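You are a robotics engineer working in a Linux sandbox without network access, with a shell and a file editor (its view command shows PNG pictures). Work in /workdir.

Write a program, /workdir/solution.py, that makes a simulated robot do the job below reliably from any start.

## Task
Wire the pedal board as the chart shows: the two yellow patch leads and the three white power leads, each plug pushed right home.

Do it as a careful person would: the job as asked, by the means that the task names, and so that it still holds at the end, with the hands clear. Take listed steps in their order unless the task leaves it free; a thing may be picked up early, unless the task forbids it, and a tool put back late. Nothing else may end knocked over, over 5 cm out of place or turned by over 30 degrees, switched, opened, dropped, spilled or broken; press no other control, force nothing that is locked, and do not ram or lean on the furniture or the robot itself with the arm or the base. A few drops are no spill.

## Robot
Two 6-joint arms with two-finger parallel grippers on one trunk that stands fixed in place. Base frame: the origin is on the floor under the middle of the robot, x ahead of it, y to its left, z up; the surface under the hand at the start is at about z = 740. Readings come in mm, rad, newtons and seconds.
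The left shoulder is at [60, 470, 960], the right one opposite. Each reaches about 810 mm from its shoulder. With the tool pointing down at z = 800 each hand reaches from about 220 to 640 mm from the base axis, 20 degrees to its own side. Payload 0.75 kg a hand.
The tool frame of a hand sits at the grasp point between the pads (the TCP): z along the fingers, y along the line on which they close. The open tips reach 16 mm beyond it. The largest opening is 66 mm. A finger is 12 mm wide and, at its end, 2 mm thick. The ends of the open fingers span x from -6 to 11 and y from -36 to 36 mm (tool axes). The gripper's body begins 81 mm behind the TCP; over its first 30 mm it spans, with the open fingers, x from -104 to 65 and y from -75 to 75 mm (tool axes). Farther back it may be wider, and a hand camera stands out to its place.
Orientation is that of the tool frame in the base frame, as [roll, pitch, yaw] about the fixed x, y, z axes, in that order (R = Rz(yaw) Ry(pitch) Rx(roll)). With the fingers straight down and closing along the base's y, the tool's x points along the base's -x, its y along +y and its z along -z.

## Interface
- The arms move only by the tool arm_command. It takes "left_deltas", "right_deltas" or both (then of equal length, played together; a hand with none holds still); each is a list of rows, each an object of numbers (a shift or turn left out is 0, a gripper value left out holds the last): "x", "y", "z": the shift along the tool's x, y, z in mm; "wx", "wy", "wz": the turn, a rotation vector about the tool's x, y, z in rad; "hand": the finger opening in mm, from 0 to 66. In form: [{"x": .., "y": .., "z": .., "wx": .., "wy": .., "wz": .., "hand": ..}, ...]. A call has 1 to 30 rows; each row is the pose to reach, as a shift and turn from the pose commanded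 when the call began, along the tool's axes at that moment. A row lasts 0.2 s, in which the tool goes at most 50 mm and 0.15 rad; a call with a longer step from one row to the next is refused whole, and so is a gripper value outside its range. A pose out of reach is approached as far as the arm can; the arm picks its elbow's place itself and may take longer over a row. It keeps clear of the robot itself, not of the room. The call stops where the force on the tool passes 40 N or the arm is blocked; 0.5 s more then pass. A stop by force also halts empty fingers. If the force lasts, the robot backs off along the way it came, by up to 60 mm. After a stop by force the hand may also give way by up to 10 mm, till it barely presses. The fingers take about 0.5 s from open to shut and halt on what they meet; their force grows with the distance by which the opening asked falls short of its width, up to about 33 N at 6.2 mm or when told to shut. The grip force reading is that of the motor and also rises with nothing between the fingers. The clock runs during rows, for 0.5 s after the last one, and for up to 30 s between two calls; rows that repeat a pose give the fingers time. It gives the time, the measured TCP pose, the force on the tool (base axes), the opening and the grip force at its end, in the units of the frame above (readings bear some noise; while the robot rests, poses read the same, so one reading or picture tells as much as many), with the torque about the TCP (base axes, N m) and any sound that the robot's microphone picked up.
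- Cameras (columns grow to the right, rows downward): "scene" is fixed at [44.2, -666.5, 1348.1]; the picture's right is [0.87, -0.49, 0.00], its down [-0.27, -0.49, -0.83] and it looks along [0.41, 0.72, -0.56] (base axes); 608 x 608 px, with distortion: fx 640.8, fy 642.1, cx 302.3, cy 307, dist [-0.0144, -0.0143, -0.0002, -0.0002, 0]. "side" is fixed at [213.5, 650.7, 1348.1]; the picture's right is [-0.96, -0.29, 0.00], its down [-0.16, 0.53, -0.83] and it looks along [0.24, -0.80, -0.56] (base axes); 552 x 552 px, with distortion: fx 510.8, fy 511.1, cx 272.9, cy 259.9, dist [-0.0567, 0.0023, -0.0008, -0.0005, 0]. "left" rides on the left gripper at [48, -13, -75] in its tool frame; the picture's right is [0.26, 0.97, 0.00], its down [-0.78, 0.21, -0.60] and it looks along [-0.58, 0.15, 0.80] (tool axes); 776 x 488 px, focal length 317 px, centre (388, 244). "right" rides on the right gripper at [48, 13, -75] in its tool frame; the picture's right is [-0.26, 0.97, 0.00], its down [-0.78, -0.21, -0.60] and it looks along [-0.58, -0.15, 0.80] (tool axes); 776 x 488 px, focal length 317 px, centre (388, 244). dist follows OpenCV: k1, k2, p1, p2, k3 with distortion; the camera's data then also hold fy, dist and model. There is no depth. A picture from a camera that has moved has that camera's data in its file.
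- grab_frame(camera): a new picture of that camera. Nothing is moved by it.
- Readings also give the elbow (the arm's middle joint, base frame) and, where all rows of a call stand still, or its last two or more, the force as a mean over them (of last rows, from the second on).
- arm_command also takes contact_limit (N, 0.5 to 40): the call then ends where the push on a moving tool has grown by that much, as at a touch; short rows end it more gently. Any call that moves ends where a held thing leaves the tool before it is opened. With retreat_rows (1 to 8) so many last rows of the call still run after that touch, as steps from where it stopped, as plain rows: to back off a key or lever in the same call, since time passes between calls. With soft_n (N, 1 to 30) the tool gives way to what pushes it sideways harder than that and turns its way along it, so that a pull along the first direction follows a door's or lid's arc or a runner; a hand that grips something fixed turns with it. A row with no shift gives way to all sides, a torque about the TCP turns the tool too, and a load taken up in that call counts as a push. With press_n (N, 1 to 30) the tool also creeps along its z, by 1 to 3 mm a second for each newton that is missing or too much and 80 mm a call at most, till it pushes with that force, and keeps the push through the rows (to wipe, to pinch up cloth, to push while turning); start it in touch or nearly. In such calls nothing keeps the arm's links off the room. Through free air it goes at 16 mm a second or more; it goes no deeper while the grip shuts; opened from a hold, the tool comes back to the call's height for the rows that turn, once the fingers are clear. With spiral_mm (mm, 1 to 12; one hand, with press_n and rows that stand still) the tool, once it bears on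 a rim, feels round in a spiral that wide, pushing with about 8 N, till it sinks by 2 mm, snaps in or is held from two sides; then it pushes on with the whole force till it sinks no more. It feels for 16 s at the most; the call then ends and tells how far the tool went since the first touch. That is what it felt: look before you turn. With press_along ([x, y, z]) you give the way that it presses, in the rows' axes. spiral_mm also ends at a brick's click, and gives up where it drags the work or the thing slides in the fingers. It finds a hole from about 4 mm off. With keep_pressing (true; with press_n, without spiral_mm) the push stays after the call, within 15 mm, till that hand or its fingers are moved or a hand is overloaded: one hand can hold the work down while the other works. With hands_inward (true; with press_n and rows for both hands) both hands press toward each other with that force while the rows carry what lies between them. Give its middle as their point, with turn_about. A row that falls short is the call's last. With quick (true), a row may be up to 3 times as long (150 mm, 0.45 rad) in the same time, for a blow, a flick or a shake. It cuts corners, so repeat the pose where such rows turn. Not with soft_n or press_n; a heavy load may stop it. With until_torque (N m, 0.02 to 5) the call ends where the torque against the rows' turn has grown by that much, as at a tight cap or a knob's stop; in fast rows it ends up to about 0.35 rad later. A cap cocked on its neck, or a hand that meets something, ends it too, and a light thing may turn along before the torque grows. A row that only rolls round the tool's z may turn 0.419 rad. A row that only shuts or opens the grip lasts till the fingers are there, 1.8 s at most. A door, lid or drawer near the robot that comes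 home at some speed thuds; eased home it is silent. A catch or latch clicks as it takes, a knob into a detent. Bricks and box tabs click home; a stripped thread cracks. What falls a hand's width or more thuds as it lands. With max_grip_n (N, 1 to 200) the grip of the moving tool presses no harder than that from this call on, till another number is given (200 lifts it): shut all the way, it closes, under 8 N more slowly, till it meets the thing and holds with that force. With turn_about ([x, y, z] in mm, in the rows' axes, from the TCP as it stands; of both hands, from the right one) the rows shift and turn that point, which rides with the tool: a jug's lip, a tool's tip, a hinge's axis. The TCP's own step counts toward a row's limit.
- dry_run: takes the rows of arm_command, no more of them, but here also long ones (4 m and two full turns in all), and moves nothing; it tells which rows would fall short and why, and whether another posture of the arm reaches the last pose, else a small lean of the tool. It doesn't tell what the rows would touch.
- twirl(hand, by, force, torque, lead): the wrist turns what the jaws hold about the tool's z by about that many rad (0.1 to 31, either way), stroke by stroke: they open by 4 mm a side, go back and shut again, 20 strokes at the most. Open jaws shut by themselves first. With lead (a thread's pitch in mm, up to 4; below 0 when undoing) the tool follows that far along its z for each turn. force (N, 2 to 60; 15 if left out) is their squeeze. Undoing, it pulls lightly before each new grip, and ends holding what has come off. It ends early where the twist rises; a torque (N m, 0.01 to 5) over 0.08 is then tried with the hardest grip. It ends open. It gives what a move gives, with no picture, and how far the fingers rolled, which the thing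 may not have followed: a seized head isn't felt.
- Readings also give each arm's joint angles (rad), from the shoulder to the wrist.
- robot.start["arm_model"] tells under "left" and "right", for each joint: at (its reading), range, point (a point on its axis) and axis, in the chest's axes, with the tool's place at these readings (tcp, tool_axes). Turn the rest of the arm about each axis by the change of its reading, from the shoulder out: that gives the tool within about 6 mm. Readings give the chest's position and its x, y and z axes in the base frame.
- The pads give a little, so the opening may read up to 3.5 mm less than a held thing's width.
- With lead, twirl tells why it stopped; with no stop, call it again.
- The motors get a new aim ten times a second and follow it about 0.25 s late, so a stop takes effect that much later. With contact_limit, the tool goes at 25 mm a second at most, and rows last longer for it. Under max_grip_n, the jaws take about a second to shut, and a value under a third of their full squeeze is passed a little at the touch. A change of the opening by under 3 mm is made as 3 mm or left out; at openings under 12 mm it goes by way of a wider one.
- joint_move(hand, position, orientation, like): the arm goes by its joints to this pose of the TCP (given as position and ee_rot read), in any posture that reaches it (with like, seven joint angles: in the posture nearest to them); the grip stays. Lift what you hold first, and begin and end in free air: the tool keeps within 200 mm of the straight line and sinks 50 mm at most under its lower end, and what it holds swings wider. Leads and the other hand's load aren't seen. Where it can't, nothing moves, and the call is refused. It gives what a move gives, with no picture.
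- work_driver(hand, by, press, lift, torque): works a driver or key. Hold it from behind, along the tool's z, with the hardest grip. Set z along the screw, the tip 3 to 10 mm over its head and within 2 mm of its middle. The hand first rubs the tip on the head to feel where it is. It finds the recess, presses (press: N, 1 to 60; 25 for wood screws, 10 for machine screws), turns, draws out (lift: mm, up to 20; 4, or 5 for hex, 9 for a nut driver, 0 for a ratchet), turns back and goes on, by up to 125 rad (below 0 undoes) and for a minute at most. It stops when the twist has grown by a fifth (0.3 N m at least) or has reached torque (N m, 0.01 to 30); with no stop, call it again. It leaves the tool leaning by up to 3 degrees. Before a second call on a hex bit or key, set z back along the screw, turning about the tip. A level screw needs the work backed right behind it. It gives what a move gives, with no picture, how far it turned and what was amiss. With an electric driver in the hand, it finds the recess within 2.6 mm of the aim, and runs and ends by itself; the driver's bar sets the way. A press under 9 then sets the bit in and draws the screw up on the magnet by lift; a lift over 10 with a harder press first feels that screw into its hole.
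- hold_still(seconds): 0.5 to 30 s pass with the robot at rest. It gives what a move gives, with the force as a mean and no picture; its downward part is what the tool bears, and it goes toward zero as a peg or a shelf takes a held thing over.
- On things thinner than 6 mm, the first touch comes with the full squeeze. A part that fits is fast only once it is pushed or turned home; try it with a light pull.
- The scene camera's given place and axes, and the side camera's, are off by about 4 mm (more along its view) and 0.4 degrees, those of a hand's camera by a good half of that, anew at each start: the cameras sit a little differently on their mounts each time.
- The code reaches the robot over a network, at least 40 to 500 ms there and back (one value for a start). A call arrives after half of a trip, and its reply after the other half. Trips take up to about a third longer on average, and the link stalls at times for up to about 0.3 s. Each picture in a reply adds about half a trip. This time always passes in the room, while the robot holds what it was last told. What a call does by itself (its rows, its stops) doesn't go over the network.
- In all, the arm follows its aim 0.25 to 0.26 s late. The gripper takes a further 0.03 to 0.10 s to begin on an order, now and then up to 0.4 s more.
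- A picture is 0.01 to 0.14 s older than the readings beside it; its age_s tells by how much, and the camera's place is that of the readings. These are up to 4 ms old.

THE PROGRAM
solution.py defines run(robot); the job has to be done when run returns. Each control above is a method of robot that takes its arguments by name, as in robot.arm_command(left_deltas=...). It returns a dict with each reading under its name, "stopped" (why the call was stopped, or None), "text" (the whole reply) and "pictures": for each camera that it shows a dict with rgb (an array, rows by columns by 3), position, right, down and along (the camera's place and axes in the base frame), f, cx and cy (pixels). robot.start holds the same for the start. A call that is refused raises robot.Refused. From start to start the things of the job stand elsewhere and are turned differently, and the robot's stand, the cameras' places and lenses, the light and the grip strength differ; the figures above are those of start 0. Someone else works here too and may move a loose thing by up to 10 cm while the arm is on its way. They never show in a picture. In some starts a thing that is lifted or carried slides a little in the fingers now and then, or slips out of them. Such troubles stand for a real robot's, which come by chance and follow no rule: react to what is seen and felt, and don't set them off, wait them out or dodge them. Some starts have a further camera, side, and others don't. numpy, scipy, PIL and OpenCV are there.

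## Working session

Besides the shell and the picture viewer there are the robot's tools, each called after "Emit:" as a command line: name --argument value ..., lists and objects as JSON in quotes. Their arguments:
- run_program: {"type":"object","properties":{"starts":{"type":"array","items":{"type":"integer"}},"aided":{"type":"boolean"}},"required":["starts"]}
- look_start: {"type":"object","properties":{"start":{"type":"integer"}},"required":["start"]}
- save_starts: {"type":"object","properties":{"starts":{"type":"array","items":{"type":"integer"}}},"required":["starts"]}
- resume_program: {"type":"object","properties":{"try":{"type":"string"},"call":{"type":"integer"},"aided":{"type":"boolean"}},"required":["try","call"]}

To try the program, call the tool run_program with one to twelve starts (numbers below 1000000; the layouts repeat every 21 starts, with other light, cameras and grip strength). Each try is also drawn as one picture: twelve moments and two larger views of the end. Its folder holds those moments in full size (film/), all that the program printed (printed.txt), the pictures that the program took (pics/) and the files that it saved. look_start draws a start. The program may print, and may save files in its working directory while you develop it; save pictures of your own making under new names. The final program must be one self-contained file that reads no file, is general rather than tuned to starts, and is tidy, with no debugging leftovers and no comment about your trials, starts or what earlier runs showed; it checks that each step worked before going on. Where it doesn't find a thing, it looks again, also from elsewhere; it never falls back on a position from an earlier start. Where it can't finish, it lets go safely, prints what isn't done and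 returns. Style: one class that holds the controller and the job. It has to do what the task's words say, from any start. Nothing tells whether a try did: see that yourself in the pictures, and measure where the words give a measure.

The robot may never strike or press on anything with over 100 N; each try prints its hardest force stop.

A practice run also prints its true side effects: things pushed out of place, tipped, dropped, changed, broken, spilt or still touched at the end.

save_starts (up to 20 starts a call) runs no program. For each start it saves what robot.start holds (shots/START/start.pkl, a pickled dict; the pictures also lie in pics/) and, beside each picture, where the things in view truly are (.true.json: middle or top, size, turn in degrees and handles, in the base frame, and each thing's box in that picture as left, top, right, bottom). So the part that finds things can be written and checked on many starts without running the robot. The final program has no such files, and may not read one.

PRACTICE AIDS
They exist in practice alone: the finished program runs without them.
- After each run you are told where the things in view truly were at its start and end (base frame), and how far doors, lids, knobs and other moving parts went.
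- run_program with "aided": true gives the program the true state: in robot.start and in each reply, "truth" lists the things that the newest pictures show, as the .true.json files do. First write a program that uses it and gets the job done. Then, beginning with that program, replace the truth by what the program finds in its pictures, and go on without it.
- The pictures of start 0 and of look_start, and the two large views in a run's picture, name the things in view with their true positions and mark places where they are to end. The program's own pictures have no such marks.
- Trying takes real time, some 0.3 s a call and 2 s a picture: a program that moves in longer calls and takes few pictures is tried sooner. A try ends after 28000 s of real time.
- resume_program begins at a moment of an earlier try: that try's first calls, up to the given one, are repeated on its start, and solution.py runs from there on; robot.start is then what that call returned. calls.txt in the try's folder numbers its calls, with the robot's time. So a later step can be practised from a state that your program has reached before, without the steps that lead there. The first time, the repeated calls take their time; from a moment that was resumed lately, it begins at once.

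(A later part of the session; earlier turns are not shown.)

```bash
cd /workdir && sed -n 850,1262p job.py
```

```text
        error, inside = self.state[LASTING[hand]] + self.state[PASSING[hand]], TIP[arm.plug.kind] - plug[0, 3]
        goal = board @ frame(rot(arm.roll * EX), mouth + (plug[0, 3] + lead) * EX) @ inv(arm.hold)
        q = self.inverse(hand, goal, arm.q + error)[0] - error
        jac, lever = self.chain(hand, q)[1], goal[:3, :3] @ (arm.hold[:3] @ [inside / 2, 0, 0, 1])
        ahead, aside = (jac.T @ np.r_[way, np.cross(lever, way)] / 1000 / STIFFNESS for way in board[:3, :2].T)
        limit = min(.12, 78 / norm(jac[:3, 0]))
        load = force * ahead - aside * (force * ahead[0] - np.clip(force * ahead[0], -limit, limit)) / aside[0]
        way = np.linalg.solve(jac, np.r_[board[:3, 0], 0, 0, 0])
        lag = np.r_[np.where(way > 0, arm.lag[1], arm.lag[0])[:3], arm.lag.mean(0)[3:]]
        aim, arm.aim = arm.aim, q + lag + load
        if not self.play(hand, [self.chain(hand, aim + (arm.aim - aim) * t)[0] for t in (.5, 1, 1)]):
            raise Setback(self.reading['stopped'] or 'the arm cannot follow')

    # ---------------------------------------------------------------- finding the work

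    def prepare(self):
        """Calibrate both cameras on the fingers and on the board."""
        for hand, arm in self.arms.items():
            for x, y in ((None, None), (380, 130), (340, 230), (330, 60), (420, 200)):
                if x is not None and not arm.sighted:
                    self.travel(hand, inv(self.board()) @ self.posed([x, y * SIDE[hand], 990], 0), 150)
                if not arm.sighted:
                    rgb = self.look(hand)
                    self.fit_fingers(hand, rgb)
                    self.find_board(hand, rgb)
            if not arm.sighted:
                raise Setback('the pedal board was not found')

    def overlook(self, x, y):
        """Look down on this place of the table and measure the seated plugs; gives the camera and its pictures."""
        hand = HANDS[int((self.board() @ [x, y, 0, 1])[1] < 0)]
        self.travel(hand, self.reachable(hand, self.posed([x, y, 140], 0)), 100, 66)
        rgb = self.look(hand, 6)
        camera, images = self.camera(hand), {kind: self.plug_colour(rgb, kind) for kind in WIRING}
        for plug in self.plugs:
            near = self.arms[hand].fixed and abs(SOCKETS[plug.socket] - camera[1, 3]) < 130
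            if near and (plug.seated or plug.slack >= LOST):
                self.see_seated(camera, images[plug.kind], plug)
        return camera, images

    def survey(self, x, y, kinds):
        """The loose plugs of these kinds that can be seen from over this place."""
        camera, images = self.overlook(x, y)
        return [plug for kind in kinds for plug in self.find_plugs(camera, images[kind], kind)]

    def clutter(self, plug):
        """Look down on a loose plug; gives the points of other leads near it, along and across it."""
        x, y = self.plug_middle(plug.pose)[:2]
        camera, images = self.overlook(min(x - 40, -100), y)
        pose, share = self.fit_plug(camera, images[plug.kind], plug.kind, plug.pose, [5, 5, .3, .1, .01], (10, 6, 3, 2))
        if share < SEEN:
            plug.slack = 30
            raise Setback('the plug is not where it was')
        plug.pose, way, points = pose, self.heading(pose[3]), []
        along, aside = np.meshgrid(np.arange(-85, 86), np.arange(-50, 51))
        pin = (abs(aside) < 6) & (along > -3) & (along < TIP[plug.kind] + 5)
        width = np.interp(along, [-85, -SLEEVE_END, -32, -29], [31, 5, 6, RADIUS[plug.kind] + 2.5])
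        own = pin | (abs(aside) < width) & (along < 5)
        for kind, image in images.items():
            view = self.rectify(image, camera, pose[:3], way, np.cross(EZ, way), along.shape[::-1], 1.)
            contrast = np.median([other.score for other in self.plugs if other.kind == kind])
            bright = cv2.morphologyEx(view, cv2.MORPH_TOPHAT, np.ones((25, 25), np.uint8)) > .35 * contrast
            bright = cv2.morphologyEx(np.uint8(bright), cv2.MORPH_OPEN, np.ones((3, 3), np.uint8)) > 0
            points.append(np.stack([along, aside], -1)[bright & ~(own if kind == plug.kind else pin)])
        return self.bridged(np.vstack(points))

    @staticmethod
    def bridged(points):
        """These points near a plug, and the piece of lead across the plug that joins those on its two sides."""
        left, right = points[points[:, 1] > 0], points[points[:, 1] < 0]
        apart = cdist(left, right)
        if not apart.size or apart.min() > 34:
            return points
        first, last = np.unravel_index(apart.argmin(), apart.shape)
        return np.r_[points, np.linspace(left[first], right[last], int(4 * apart.min()))]

    def find_leads(self):
        found = []
        for k, (x, y) in enumerate(VIEWS):
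            found = self.distinct(found + self.survey(x, y, WIRING))
            leads, mismatches = zip(*(self.pair(kind, found) for kind in WIRING))
            if k >= 3 and max(mismatches) < 15:
                break
        if None in leads:
            raise Setback('not all plugs were found')
        for kind, some in zip(WIRING, leads):
            self.assign(kind, some)

    def locate(self):
        """Find the loose plugs that may have moved, and tell which is which."""
        def weakness(old, new):
            if new is None or new.kind != old.kind:
                return 9 if new is None else 99
            weak = 25 * (max(0, .88 - new.share) + max(0, .65 - new.score / old.score))
            weak += max(0, abs(new.pose[1]) - max(300, abs(old.pose[1]) + 10)) / 15
            return weak if weak < 4.5 and norm(new.pose[:2] - old.partner.pose[:2]) < 420 + old.partner.slack else 99

        def cost(old, new):
            if new is None:
                return weakness(old, new)
            way = norm(old.pose[:2] - new.pose[:2]) + 20 * norm(self.heading(old.pose[3]) - self.heading(new.pose[3]))
            return np.log1p((way / old.slack) ** 2) + weakness(old, new)

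        known, found, visited = self.loose(), [], [(0, 1e3)]
        doubtful, matched = [plug for plug in known if plug.slack > STILL], known
        while doubtful and len(visited) < 12:
            plug = min(doubtful, key=lambda plug: norm(plug.pose[:2] - visited[-1]))
            x, y = self.plug_middle(plug.pose)[:2] + np.random.uniform(-10, 10, 2)
            views = [(min(x - 40, -100), y)] + sorted(VIEWS, key=lambda v: abs(v[1] - y) + abs(v[0] - x + 40) / 2)
            visited.append(next((view for view in views if cdist([view], visited).min() > 35), views[0]))
            found = self.distinct(found + self.survey(*visited[-1], {plug.kind for plug in known}))
            known = self.loose()
            options = found + [None] * len(known)
            costs = np.reshape([cost(a, b) for a in known for b in options], (len(known), len(options)))
            matched = [options[i] for i in linear_sum_assignment(costs)[1]]
            stirred = [new or old for old, new in zip(known, matched)
                       if old.slack > STILL or new and norm(new.pose[:2] - old.pose[:2]) > 15]
            doubtful = [old for old, new in zip(known, matched) if weakness(old, new) > .7 * len(visited) and
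                        any(other.kind == old.kind and norm(old.pose[:2] - other.pose[:2]) < 110 + old.slack for other in stirred)]
        for old, new in zip(known, matched):
            if new is not None:
                old.pose, old.slack = new.pose, STILL

    def doubt_seats(self):
        for plug in self.plugs:
            plug.gap = None

    def inspect(self):
        """Look at the seated plugs whose depth is unknown; once none is loose, at all of them afresh."""
        seated = [plug for plug in self.plugs if plug.seated]
        if not self.loose():
            self.doubt_seats()
        for x, aside in ((-110, 20), (-150, -20), (-150, 60), (-80, -50)):
            for plug in sorted(seated, key=lambda plug: plug.pose[1]):
                if plug.gap is None:
                    self.survey(x, plug.pose[1] + aside, [])

    # ---------------------------------------------------------------- handling a plug

    def held(self, hand):
        return self.tool(hand) @ self.arms[hand].hold

    def check_grip(self, hand, kind):
        if abs(self.reading[hand + '_grip_width'] - (2 * RADIUS[kind] - 1.7)) > 1.2:
            raise Setback('the fingers do not hold the plug alone')

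    def see_hold(self, hand, kind, rgb):
        """Measure how the plug sits between the fingers."""
        arm = self.arms[hand]
        self.check_grip(hand, kind)
        upright = self.posed([0, 0, 0], arm.tilt)
        plug = upright @ arm.hold
        guess = np.array([plug[0, 3], 0, plug[2, 3], 0, np.arcsin(plug[2, 0])])
        pose, share = self.fit_plug(upright @ self.mount(hand), self.plug_colour(rgb, kind), kind, guess,
                                    [3, .3, 3, .006, .1], (12, 8, 4, 2))
        slid = self.plug_middle(pose) + 13 * EX + self.grasp_pose(kind, np.zeros(5), arm.tilt)[:3, 3]
        if share < .35 or abs(pose[4]) > .3 or abs(slid[0]) > 8 or slid[2] < -3.5:
            raise Setback('the plug sits badly in the fingers')
        arm.hold = inv(upright) @ self.plug_frame(pose)

    def pinch(self, hand, plug, tilt, roll=0., ahead=0., leeway=7.):
        """Close the fingers round a plug that lies on the table or sits in its socket; gives their height on it."""
        kind, arm, level = plug.kind, self.arms[hand], TABLE + RADIUS[plug.kind]
        arm.tilt, arm.roll = tilt, roll
        self.travel(hand, self.grasp_pose(kind, plug.pose, tilt, 55, roll), 70, 2 * RADIUS[kind] + 8)
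        for up in (20, 6):
            rgb = self.look(hand)
            pose, share = self.fit_plug(self.camera(hand), self.plug_colour(rgb, kind), kind, plug.pose,
                                        [3, 3, 1.5, .1, .05], (12, 12, 6, 3, 2))
            if share < SEEN:
                raise Setback('the plug is not where it was')
            plug.pose = pose if self.plug_middle(pose)[2] > level + 2.5 else np.r_[pose[:2], level, pose[3], 0]
            strains = [min(50, self.strain(hand, self.grasp_pose(kind, plug.pose, other, 0, roll))) for other in TILTS]
            arm.tilt = TILTS[np.argmin(strains + 20 * abs(TILTS - tilt))]
            self.go(hand, self.grasp_pose(kind, plug.pose, arm.tilt, up, roll, ahead), stride=12)
        up = -.5 if plug.pose[2] == level else -2.5
        if self.settle(hand, self.grasp_pose(kind, plug.pose, arm.tilt, up, roll, ahead), [2.5, 2, 1.5], 3)[2] > leeway:
            raise Setback('something is in the way of the fingers')
        if not self.grip(hand, 0, 3):
            raise Setback('the fingers caught on something')
        return up

    def pick(self, hand, plug, tilt, roll=0.):
        """Take hold of a plug by its body, noting a place on the table where it could be put back."""
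        arm, kind = self.arms[hand], plug.kind
        up = self.pinch(hand, plug, tilt, roll, leeway=7 if plug.seated or plug.turns > 2 else 3.5)
        self.check_grip(hand, kind)
        arm.plug, arm.hold = plug, inv(self.grasp_pose(kind, np.zeros(5), arm.tilt, up))
        arm.source = np.r_[min(plug.pose[0], -TIP[kind] - 30), plug.pose[1], TABLE + RADIUS[kind], plug.pose[3], 0]

    def slide_out(self, plug, points):
        """Draw a plug along the table, out from under or beside the leads that lie at these points."""
        ahead, pose = self.way_out(plug, points)
        hand, tilt = self.cheapest(self.grasp_costs(plug.kind, plug.pose) + self.grasp_costs(plug.kind, pose) + TILTS)
        self.stir(plug, pose)
        self.pinch(hand, plug, tilt, ahead=ahead)
        if self.reading[hand + '_grip_width'] > 2 * RADIUS[plug.kind]:
            raise Setback('the fingers do not hold the plug alone')
        self.go(hand, shifted(self.tool(hand), *(pose - plug.pose)[:2], 1), stride=8)
        plug.pose = pose
        self.release(hand)

    def draw_back(self, hand, way, up=0.):
        """Pull the held plug back along its own length."""
        self.go(hand, shifted(self.tool(hand), *(up * EZ - way * self.held(hand)[:3, 0])), stride=12)

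    def lay(self, hand, plug, pose):
        """Put the held plug down on the table."""
        arm = self.arms[hand]
        goal, arm.roll = self.grasp_pose(plug.kind, pose, arm.tilt, 1.5), 0.
        level = min(45, goal[2, 3] + norm(goal[:2, 3] - self.tool(hand)[:2, 3]))
        self.travel(hand, shifted(goal, z=10), level, stride=20)
        self.go(hand, goal, stride=6)
        plug.pose = pose
        self.release(hand)

    def release(self, hand):
        arm = self.arms[hand]
        arm.plug = arm.hold = None
        self.grip(hand, min(66, max(20, self.reading[hand + '_grip_width'] + 9)))
        here = self.tool(hand)
        self.go(hand, shifted(here, *rot(arm.roll * EX)[:, 2] * max(0, 60 - here[2, 3])), stride=20)

    def push(self, hand, plug, force):
        """Push along the plug, harder whenever it stops, until it snaps home; False if it does not enter.

        A long pin wedges if the hand drifts, so while it slides in it is kept on the line where it entered."""
        kind, self.snapped, here = plug.kind, False, self.held(hand)
        mouth, gap = None, -here[0, 3]
        for _ in range(26):
            before, sliding = gap, 13 < gap < TIP[kind] - 6
            if mouth is None or not sliding:
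                mouth = here[:3, 3] + gap * here[:3, 0]
                mouth[0] = 0
            self.press(hand, mouth, force, 3. if sliding else 1.5 * (gap < TIP[kind] - 3))
            here = self.held(hand)
            gap = -here[0, 3]
            if self.snapped:
                self.press(hand, mouth, min(force, 18), 1.)
            if self.snapped or gap < -2.5 or force >= PROBE[kind] and gap > TIP[kind] - 3:
                break
            if before - gap < (2 if force < 25 else .7) or force < 10:
                force += 3
                if force > (16 if gap > 14 else 31 if TIP[kind] - 6 > gap > 1 else 22):
                    break
        self.press(hand, mouth, 0)
        return self.snapped or gap < TIP[kind] - 3

    def make_fast(self, hand, plug):
        """Unless it has snapped in, see how the held plug sits and push again; False if it is not well inside."""
        gap = 0
        for _ in range(3):
            if self.snapped:
                return True
            self.doubt_board(1.5)
            self.see_hold(hand, plug.kind, self.look(hand))
            gap = FLUSH[plug.kind] - self.held(hand)[0, 3]
            if gap > TIP[plug.kind] - 3 or not self.push(hand, plug, 13):
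                return False
            if gap < 1.5:
                break
        return self.snapped or gap < TIP[plug.kind] / 2

    def tip_at(self, hand, x, y=0., z=0.):
        """Tool pose that brings the tip of the held plug to this place before its socket."""
        arm = self.arms[hand]
        return frame(rot(arm.roll * EX), [x - TIP[arm.plug.kind], SOCKETS[arm.plug.socket] + y, z]) @ inv(arm.hold)

    def insert(self, hand, plug):
        """Aim the held plug at its socket and push it home."""
        for y, z in AIMS:
            self.go(hand, self.tip_at(hand, -12, y, z), self.tip_at(hand, -9, y, z), stride=10)
            self.see_hold(hand, plug.kind, self.look(hand))
            self.go(hand, self.tip_at(hand, -5, y, z), stride=5, insist=True)
            if norm(self.settle(hand, self.tip_at(hand, -2, y, z), [3, 1.5, 1.5], 5)[1:]) > 4:
                raise Setback('the plug is held back')
            self.go(hand, self.tip_at(hand, .5, y, z), stride=5)
            if self.push(hand, plug, 4) and self.make_fast(hand, plug):
                return
            self.draw_back(hand, self.held(hand)[0, 3] + TIP[plug.kind] + 5)
        raise Setback('the plug does not go into its socket')

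    def best_roll(self, hand, plug, tilt):
        return ROLLS[self.seat_costs(hand, plug.kind, plug.socket, tilt).argmin()]

    def leave_seated(self, hand, plug, firm):
        plug.seated, plug.firm, plug.pose, plug.slack = True, firm, self.home(plug), STILL
        plug.gap = 0. if self.snapped else None
        self.release(hand)

    def stir(self, plug, target):
        """Note which loose plugs may move as this one is taken to the target."""
        swept = np.vstack([self.course(plug.pose + (target - plug.pose) * [t, t, 0, 0, 0], plug.partner.pose)
                           for t in (0, .5, 1)])
        for other in self.loose():
            if cdist(swept, self.course(other.pose, other.partner.pose)).min() < 25:
                other.slack = max(other.slack, 15)
        plug.slack, plug.partner.slack = 30, 50

    def wire(self, plug, stage):
        """Take the plug to this place on the table, or else to its socket, or to a place from where an arm can."""
        if plug.slack > STILL:
            raise Setback('the plug is not to be seen')
        points = self.clutter(plug)
        if plug.turns % 3 and self.in_the_way(plug.kind, points, 0) > 7:
            return self.slide_out(plug, points)
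        grasps, sockets = self.grasp_costs(plug.kind, plug.pose), self.socket_costs(plug.kind, plug.socket)
        costs = grasps + (sockets if stage is None else self.grasp_costs(plug.kind, stage) + CARRYING)
        if stage is None and costs.min() > sockets.min() + RELAY:
            spot, carry = self.staging(plug, grasps, sockets)
            if spot is not None:
                stage, costs = spot, carry
        hand, tilt = self.cheapest(costs)
        self.stir(plug, self.home(plug) if stage is None else stage)
        self.pick(hand, plug, tilt)
        self.draw_back(hand, TIP[plug.kind] + 3, 5)
        if stage is not None:
            return self.lay(hand, plug, stage)
        if not plug.partner.seated:
            plug.partner.pose = self.trailed(plug.partner, plug.partner.pose, plug.pose)
        self.arms[hand].roll = self.best_roll(hand, plug, self.arms[hand].tilt)
        self.travel(hand, self.tip_at(hand, -15, 0, 30), 45, stride=20)
        self.see_hold(hand, plug.kind, self.look(hand, 3))
        self.insert(hand, plug)
        self.leave_seated(hand, plug, self.snapped)

    def reseat(self, plug):
        """Take hold of a plug that stands out of its socket and push it home."""
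        hand, tilt = self.cheapest(self.socket_costs(plug.kind, plug.socket))
        plug.pose = self.home(plug) - [plug.gap or 0, 0, 0, 0, 0]
        try:
            self.pick(hand, plug, tilt, self.best_roll(hand, plug, tilt))
        except Setback:
            if plug.gap is None:
                self.lose(plug, self.home(plug))
            plug.gap = None
            raise
        plug.seated = self.snapped = False
        if not self.make_fast(hand, plug):
            self.draw_back(hand, self.held(hand)[0, 3] + TIP[plug.kind] + 5)
            self.insert(hand, plug)
        plug.allowed = 1.5
        self.leave_seated(hand, plug, True)

    @staticmethod
    def lose(plug, place):
        """Note that a plug was last seen at this place and has to be looked for."""
        plug.seated, plug.firm, plug.slack = False, False, LOST
        plug.pose = np.r_[min(-50, place[0]), place[1], TABLE + RADIUS[plug.kind], 0, 0]

    def put_down(self, hand):
        """Put the held plug back, or every other time on a free place, unless it is gone or well inside its socket."""
        arm = self.arms[hand]
        plug, arm.plug, place = arm.plug, None, self.held(hand)[:3, 3]
        self.lose(plug, place)
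        if self.reading[hand + '_grip_width'] > 5 and norm(place - self.home(plug)[:3]) > .55 * TIP[plug.kind]:
            self.draw_back(hand, max(0, place[0] + TIP[plug.kind] + 25))
            grasps = np.full((len(HANDS), len(TILTS)), np.inf)
            grasps[HANDS.index(hand), TILTS == arm.tilt] = 0
            spot = None if plug.turns % 2 else self.staging(plug, grasps, self.socket_costs(plug.kind, plug.socket))[0]
            self.lay(hand, plug, arm.source if spot is None else spot)

    def recover(self):
        """Put down whatever is held and lift the hands."""
        for hand, arm in self.arms.items():
            if arm.plug is not None:
                self.put_down(hand)
            if arm.hold is not None or self.tool(hand)[2, 3] < 45:
                self.release(hand)
            for _ in range(2):
                if not arm.anchored:
                    self.anchor(hand)

    def undone(self):
        return [plug for plug in self.plugs
                if not (plug.seated and plug.firm) or plug.gap is None or plug.gap > plug.allowed]

    def advance(self):
        """Do the next step of the job; False when nothing is left to do."""
        self.recover()
        if not self.plugs:
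            self.prepare()
            self.find_leads()
        self.locate()
        self.inspect()
        if not self.undone():
            return False
        out = [plug for plug in self.undone() if plug.seated and (plug.turns < 4 or not self.loose())]
        plug, stage = (min(out, key=lambda plug: plug.turns), None) if out else self.next_move()
        plug.turns += 1
        self.reseat(plug) if plug.seated else self.wire(plug, stage)
        return True

    def attempt(self, step, *arguments):
        """Carry out a step; None if it met with a setback."""
        try:
            return step(*arguments)
        except (Setback, self.robot.Refused) as why:
            print('Setback:', why)
            return None

    def run(self):
        for _ in range(STEPS):
            if self.attempt(self.advance) is False:
                break
        for _ in range(2):
            self.attempt(self.recover)
            for hand in HANDS:
                self.attempt(self.park, hand)
        if not self.plugs:
            print('Not done: the board or its leads were not found.')
        for plug in self.undone():
            print(f'Not done: the {plug.kind} plug of {plug.socket} is not known to be home.')
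```

```bash
cd /workdir && cat dev.py; cat ov.sh
```

```text
# ======================= development harness =======================
import pickle, time, os, traceback, sys, builtins
np.set_printoptions(linewidth=200, suppress=True, precision=1)
LOG = open('log.txt', 'w')
def print(*a): builtins.print(*a, file=LOG, flush=True)
f = lambda v, n=1: '[' + ' '.join(f'{x:.{n}f}' for x in v) + ']'
class Proxy:
    def __init__(self, robot):
        self.r = robot; self.start = robot.start; self.Refused = robot.Refused; self.log = []; self.n = 0; self.top = 0
    def __getattr__(self, name):
        def call(**kw):
            out = getattr(self.r, name)(**kw); self.n += 1
            self.log.append((self.n, name, kw if name != 'arm_command' else list(kw), {k: v for k, v in out.items() if k not in ('pictures', 'text')}))
            if out.get('stopped'): print('! STOP', self.n, out['stopped'])
            for l in out.get('text', '').split('\n'):
                if (not l.startswith(('left', 'right', 'chest', 't:', 'taken', 'stop', 'stops')) or 'reach' in l or ' hand' in l) and 'stops so far' not in l and l.strip() != 'heard: snap' and l.strip(): print('! TEXT', self.n, l[:200])
            return out
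        return call
class Dev(PedalBoardWirer):
    def look(self, hand, *a, **k):
        before = self.tool(hand); B = PedalBoardWirer.look
        try: self.rgb = B(self, hand, *a, **k)
        finally:
            d = twist(before, self.tool(hand))
            print(f'    look {self.robot.n} {hand} m={self.matches} tcp', f(self.tool(hand)[:3, 3]), 'corr', f(d[:3]), f(d[3:] * 1000, 0), 'board', f(self.state[:3]), round(self.state[3] * 1000, 1))
            self.robot.log[-1][3]['est'] = dict(hand=hand, camera=self.camera(hand), tool=self.tool(hand), state=self.state.copy(), mount=self.mount(hand), width=self.reading[hand + '_grip_width'], board=self.board(), tilt=self.arms[hand].tilt)
        return self.rgb
    def find_board(self, hand, rgb):
        ok = super().find_board(hand, rgb); print('  find_board', self.robot.n, hand, ok, f(self.state[:3]), round(self.state[3] * 1000, 1)); return ok
    def fit_fingers(self, hand, rgb):
        share = super().fit_fingers(hand, rgb); print('  fingers', hand, round(share, 2), f(self.state[MOUNT[hand]][:3]), f(self.state[MOUNT[hand]][3:] * 1000)); return share
    def fit_plug(self, camera, image, kind, guess, spread, reaches, *a, **k):
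        out = super().fit_plug(camera, image, kind, guess, spread, reaches, *a, **k); pose, share = out[:2]
        if reaches[0] > 8:
            uv, n = self.plug_outline(camera, kind, pose[:3], self.heading(pose[3], pose[4]))
            c = np.int32(np.clip(uv.mean(0), [110, 110], [665, 377]))
            I = cv2.resize(self.rgb[c[1] - 110:c[1] + 110, c[0] - 110:c[0] + 110, ::-1], None, fx=2, fy=2, interpolation=cv2.INTER_CUBIC)
            for u in (uv - c + 110.5) * 2 - .5: cv2.circle(I, np.int32(u * 16), 18, (0, 0, 255), -1, cv2.LINE_AA, 4)
            I = np.ascontiguousarray(I[::-1, ::-1]); cv2.putText(I, f'{self.robot.n} {share:.2f}', (5, 25), 0, .9, (0, 255, 0), 2)
            cv2.imwrite(f'fit{self.robot.n:03d}.jpg', I)
            print('     fit', kind, f(pose[:3]), f(np.degrees(pose[3:])), round(share, 2))
        return out
    def survey(self, *a):
        P = super().survey(*a); print('     seen', *[f'{p.kind[0]}{f([p.pose[0], p.pose[1], np.degrees(p.pose[3])], 0)}{p.share:.2f}/{p.score:.0f}' for p in self.distinct(P)], '| gaps', *[f'{p.kind[0]}{SOCKETS[p.socket]:.0f}:{p.gap:.1f}' for p in self.plugs if p.seated and p.gap is not None]); return P
    def find_leads(self):
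        super().find_leads()
        for p in self.plugs: print('  plan', p.kind, f([p.pose[0], p.pose[1], np.degrees(p.pose[3])], 0), p.socket, SOCKETS[p.socket])
    def wire(self, plug, stage):
        self.cur = plug; print(f'WIRE {self.robot.n} {plug.socket} {SOCKETS[plug.socket]} real {time.time() - T0:.0f}' + (' SHIFT' if stage is not None else ''))
        return super().wire(plug, stage)
    def attempt(self, step, *a):
        def inner():
            try: return step(*a)
            except (Setback, self.robot.Refused) as e:
                print('! SETBACK', self.robot.n, [fr.name for fr in traceback.extract_tb(e.__traceback__)][1:][-5:]); raise
        return super().attempt(inner)
    def next_move(self):
        self.save(str(self.robot.n)); print('  loose', *[f'{p.kind[0]}{f([p.pose[0], p.pose[1], np.degrees(p.pose[3])], 0)}>{SOCKETS[p.socket]:.0f}' + '?' * int(p.slack > STILL) for p in self.loose()])
        out = super().next_move(); t, c = self.forecast([p.pose for p in self.plugs]); i = [p is out[0] for p in self.plugs].index(True); print(f'  forecast {t.min():.2f} now {c[i]:.2f}'); return out
    def inspect(self):
        if not self.loose(): self.save(str(self.robot.n))
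        n = self.robot.n; super().inspect()
        if self.robot.n > n: print('INSPECT', self.robot.n, *[f'{p.kind[0]}{SOCKETS[p.socket]:.0f}:{p.gap if p.gap is None else round(p.gap, 1)}' for p in self.plugs])
    def reseat(self, plug):
        self.cur = plug; print(f'RESEAT {self.robot.n} {plug.socket} {plug.gap}')
        return super().reseat(plug)
    def go(self, hand, *goals, **k):
        arm = self.arms[hand]; q0 = arm.q; super().go(hand, *goals, **k)
        self.robot.log[-1][3]['go'] = dict(hand=hand, q0=q0, q=arm.q, command=arm.command, aim=self.inverse(hand, arm.command, arm.q)[0], way=arm.way, miss=twist(goals[-1], self.tool(hand)), lag=arm.lag.copy(), tool=self.tool(hand))
    def pick(self, hand, plug, tilt, *a):
        print(f' PICK {self.robot.n} {hand} tilt {np.degrees(tilt):.0f} at', f([plug.pose[0], plug.pose[1], np.degrees(plug.pose[3])], 0))
        try: super().pick(hand, plug, tilt, *a)
        finally: self.show(hand, f'   picked {self.tool(hand)[2, 3] - self.grasp_pose(plug.kind, plug.pose, self.arms[hand].tilt)[2, 3]:.1f} pitch {np.degrees(plug.pose[4]):.0f} tilt {np.degrees(self.arms[hand].tilt):.0f}')
    def clutter(self, plug):
        pts = super().clutter(plug); n = self.in_the_way(plug.kind, pts, 0); print('  clutter', self.robot.n, n)
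        if n:
            hand = self.robot.log[-1][2]['camera']; way = self.heading(plug.pose[3])
            V = self.rectify(self.rgb, self.camera(hand), plug.pose[:3], way, np.cross(EZ, way), (342, 202), 2.)[..., ::-1].copy()
            for a, b in np.int32(pts): V[2 * (b + 50), 2 * (a + 85)] = (0, 0, 255)
            ahead, pose = self.way_out(plug, pts); s = (pose - plug.pose)[:3] @ rot(plug.pose[3] * EZ); p = np.array([2 * (ahead - 15 + 85), 100])
            if n > 7: cv2.arrowedLine(V, p, np.int32(p + 2 * s[:2]), (0, 255, 0), 2)
            cv2.putText(V, f'{self.robot.n} n{n}', (2, 14), 0, .5, (0, 255, 0), 1); cv2.imwrite(f'clut{self.robot.n:03d}.jpg', V)
        return pts
    def slide_out(self, plug, points):
        ahead, pose = self.way_out(plug, points); print(f'! SLIDE {self.robot.n} {plug.socket} site {ahead} by', f((pose - plug.pose)[:2], 0)); return super().slide_out(plug, points)
    def lay(self, hand, plug, pose, *a):
        print(f' LAY {self.robot.n}', f(pose)); super().lay(hand, plug, pose, *a)
    def push(self, hand, plug, *a, **k):
        self.show(hand, '      at  ', True); n = self.robot.n
        ok = super().push(hand, plug, *a, **k); self.show(hand, f' PUSH {ok} snap {self.snapped} n {self.robot.n - n} max {self.peak_force} roll {np.degrees(self.arms[hand].roll):.0f} q {f(self.arms[hand].q, 2)}', True); self.peak_force = 0; return ok
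    def make_fast(self, hand, plug):
        ok = super().make_fast(hand, plug)
        if not self.snapped: print(f' FAST {self.robot.n} {ok}')
        return ok
    peak_force = 0
    def press(self, hand, kind, force, *a, **k):
        self.peak_force = max(self.peak_force, force)
        try: super().press(hand, kind, force, *a, **k)
        finally: self.show(hand, f'      F {force:2.0f}' + ' SNAP' * self.snapped, True)
    def save(self, name):
        d = {k: v for k, v in self.__dict__.items() if k not in ('robot', 'rgb', 'landmarks')}
        d['reading'] = {k: v for k, v in d['reading'].items() if k != 'pictures'}
        pickle.dump(d, open(f'ck_{name}.pkl', 'wb'))
    @classmethod
    def load(cls, robot, run, n):
        j = cls.__new__(cls); j.__dict__.update(pickle.load(open(f'/workdir/runs/{run}/ck_{n}.pkl', 'rb'))); j.robot = robot; robot.n = n
        j.landmarks = j.draw_landmarks()
        return j
    def show(self, hand, tag='', tip=False):
        r = self.reading; arm = self.arms[hand]
        P = self.held(hand) @ frame(place=[TIP[self.cur.kind], 0, 0]) if tip else self.tool(hand)
        print(tag, self.robot.n, f(P[:3, 3] - ([0, SOCKETS[self.cur.socket], 0] if tip else 0)), f(np.degrees([P[1, 0], P[2, 0]])) if tip else '', 'F', f(self.board()[:3, :3].T @ r[hand + '_contact_force']), 'w', r[hand + '_grip_width'], r[hand + '_grasp_force'])
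def run(robot):
    global T0
    p = Proxy(robot); T0 = time.time()
    try: experiment(p)
    except Exception: print(traceback.format_exc())
    pickle.dump(p.log, open('log.pkl', 'wb')); print('END real', round(time.time() - T0), 'calls', p.n)
def experiment(robot):
    Dev(robot).run()
#!/bin/bash
# ov.sh run
for d in $(ls -d runs/$1_start* | sort -t t -k3 -n); do echo "== $d $(grep -c '^WIRE' $d/log.txt) wires, $(grep -c 'PUSH False' $d/log.txt) misses, $(grep -c ' LAY' $d/log.txt) lays; $(grep END $d/log.txt)"; grep -E '^! |^Setback|^Not done|RESEAT|FAST|Traceback|Error' $d/log.txt | cut -c1-170 | head -${2:-8}; grep INSPECT $d/log.txt | tail -1; done
```

```bash
cd /workdir && for s in 53 74; do echo == $s; grep -n -B14 -A30 'SETBACK 11[04]' runs/026_start$s/log.txt | cut -c1-200 | head -64; done
```

```text
== 53
104-    look 102 right m=12 tcp [-137.3 -183.0 139.1] corr [-0.6 0.1 -0.1] [-1 1 1] board [2.1 65.1 3.7] -60.0
105-     seen y[-28 -118 17]1.00/172 w[-138 -231 332]0.95/155 w[-146 -281 331]0.95/150 | gaps y-105:0.0
106-  loose y[-28 -118 17]>-155 y[-100 137 11]>155 y[-91 102 11]>-25 w[-138 -231 332]>65 w[-146 -281 331]>-195 w[-65 238 6]>195 w[-60 190 7]>105 w[-120 51 331]>25 w[-142 4 332]>-65
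107-  forecast 1.78 now 0.78
108-WIRE 102 DELAY IN -155.0 real 317
109-    look 104 right m=15 tcp [-108.0 -134.7 141.2] corr [0.0 0.2 -0.1] [0 -1 -1] board [2.1 65.1 3.7] -60.0
110-     fit yellow [-28.0 -118.2 -39.0] [16.8 -0.1] 1.0
111-  clutter 104 0
112- PICK 104 right tilt 40 at [-28 -118 17]
113-    look 106 right m=11 tcp [-42.7 -122.7 27.8] corr [2.0 0.1 0.3] [-2 -3 -6] board [2.2 65.2 4.5] -59.2
114-     fit yellow [-27.3 -118.0 -39.4] [16.6 1.4] 0.91
115-    look 108 right m=2 tcp [-42.1 -121.1 2.9] corr [0.1 0.1 -0.0] [0 0 0] board [2.1 65.0 4.6] -59.6
116-     fit yellow [-27.4 -118.0 -39.3] [16.8 0.6] 0.98
117-   picked 24.7 pitch 0 tilt 40 110 [-39.6 -115.8 -3.7]  F [-15.6 -20.5 26.7] w 20.2 0.0
118:! SETBACK 110 ['pick', 'pinch', 'settle', 'go', 'go']
119-Setback: the arm did not get there
120-! TEXT 111 right hand out of reach, approached as far as the arm can: row 1 (row 1: the arm can't take that pose from this posture; short by 0.0 mm and 0.052 rad)
121-! SETBACK 112 ['advance', 'recover', 'release', 'go', 'go']
122-Setback: the arm did not get there
123:! SETBACK 114 ['advance', 'recover', 'release', 'go', 'go']
124-Setback: the arm did not get there
125-! SETBACK 116 ['advance', 'recover', 'release', 'go', 'go']
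126-Setback: the arm did not get there
127-! SETBACK 118 ['advance', 'recover', 'release', 'go', 'go']
128-Setback: the arm did not get there
129-! SETBACK 120 ['advance', 'recover', 'release', 'go', 'go']
130-Setback: the arm did not get there
131-! SETBACK 122 ['advance', 'recover', 'release', 'go', 'go']
132-Setback: the arm did not get there
133-! SETBACK 124 ['advance', 'recover', 'release', 'go', 'go']
134-Setback: the arm did not get there
135-! SETBACK 126 ['advance', 'recover', 'release', 'go', 'go']
136-Setback: the arm did not get there
137-! SETBACK 128 ['advance', 'recover', 'release', 'go', 'go']
138-Setback: the arm did not get there
139-! SETBACK 130 ['advance', 'recover', 'release', 'go', 'go']
140-Setback: the arm did not get there
141-! SETBACK 132 ['advance', 'recover', 'release', 'go', 'go']
142-Setback: the arm did not get there
143-! SETBACK 134 ['advance', 'recover', 'release', 'go', 'go']
144-Setback: the arm did not get there
145-! SETBACK 136 ['advance', 'recover', 'release', 'go', 'go']
146-Setback: the arm did not get there
147-! SETBACK 138 ['advance', 'recover', 'release', 'go', 'go']
148-Setback: the arm did not get there
149-! SETBACK 140 ['advance', 'recover', 'release', 'go', 'go']
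150-Setback: the arm did not get there
151-! SETBACK 142 ['advance', 'recover', 'release', 'go', 'go']
152-Setback: the arm did not get there
153-! SETBACK 144 ['advance', 'recover', 'release', 'go', 'go']
== 74
106-    look 104 right m=19 tcp [-211.9 -157.7 135.2] corr [0.0 0.0 -0.2] [0 0 -0] board [1.3 63.6 4.1] -62.1
107-     seen y[-91 102 12]1.00/180 y[-28 -120 14]1.00/173 w[-149 -281 329]0.89/194 w[-143 4 333]0.95/157 w[-141 -232 331]0.98/144 w[-120 50 330]0.93/149 w[-8 -434 312]0.61/82 | gaps y-105:-0.8
108-  loose y[-28 -120 14]>-155 y[-99 136 11]>155 y[-91 102 12]>-25 w[-120 50 330]>25 w[-143 4 333]>-65 w[-65 238 6]>195 w[-61 190 6]>105 w[-140 -233 332]>65 w[-149 -281 329]>-195
109-  forecast 1.76 now 0.75
110-WIRE 104 DELAY IN -155.0 real 327
111-    look 106 right m=12 tcp [-106.2 -136.4 138.1] corr [-0.1 0.0 0.2] [0 -0 1] board [1.3 63.6 4.2] -62.1
112-     fit yellow [-28.2 -119.6 -39.1] [13.8 -0.2] 1.0
113-  clutter 106 0
114- PICK 106 right tilt 40 at [-28 -120 14]
115-    look 108 right m=7 tcp [-45.8 -123.9 25.0] corr [0.7 0.2 0.6] [-0 -1 -2] board [1.5 63.6 4.5] -61.6
116-     fit yellow [-27.7 -119.6 -39.3] [13.7 1.0] 1.0
117-    look 110 right m=3 tcp [-44.2 -122.8 -1.3] corr [-0.1 0.1 0.1] [-1 -1 1] board [1.6 63.8 4.6] -61.1
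118-     fit yellow [-27.3 -119.6 -39.3] [14.2 1.0] 1.0
119-   picked 18.1 pitch 0 tilt 40 114 [-41.7 -117.8 -10.3]  F [-11.9 -16.3 23.9] w 20.5 0.0
120:! SETBACK 114 ['wire', 'wire', 'pick', 'pick', 'pinch']
121-Setback: something is in the way of the fingers
122-! TEXT 115 right hand out of reach, approached as far as the arm can: row 1 (row 1: the arm can't take that pose from this posture; short by 0.0 mm and 0.052 rad)
123-! SETBACK 116 ['advance', 'recover', 'release', 'go', 'go']
124-Setback: the arm did not get there
125-! SETBACK 118 ['advance', 'recover', 'release', 'go', 'go']
126-Setback: the arm did not get there
127-! SETBACK 120 ['advance', 'recover', 'release', 'go', 'go']
128-Setback: the arm did not get there
129-! SETBACK 122 ['advance', 'recover', 'release', 'go', 'go']
130-Setback: the arm did not get there
131-! SETBACK 124 ['advance', 'recover', 'release', 'go', 'go']
132-Setback: the arm did not get there
133-! SETBACK 126 ['advance', 'recover', 'release', 'go', 'go']
134-Setback: the arm did not get there
135-! SETBACK 128 ['advance', 'recover', 'release', 'go', 'go']
136-Setback: the arm did not get there
137-! SETBACK 130 ['advance', 'recover', 'release', 'go', 'go']
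138-Setback: the arm did not get there
139-! SETBACK 132 ['advance', 'recover', 'release', 'go', 'go']
140-Setback: the arm did not get there
141-! SETBACK 134 ['advance', 'recover', 'release', 'go', 'go']
142-Setback: the arm did not get there
143-! SETBACK 136 ['advance', 'recover', 'release', 'go', 'go']
144-Setback: the arm did not get there
145-! SETBACK 138 ['advance', 'recover', 'release', 'go', 'go']
146-Setback: the arm did not get there
147-! SETBACK 140 ['advance', 'recover', 'release', 'go', 'go']
148-Setback: the arm did not get there
149-! SETBACK 142 ['advance', 'recover', 'release', 'go', 'go']
150-Setback: the arm did not get there
```

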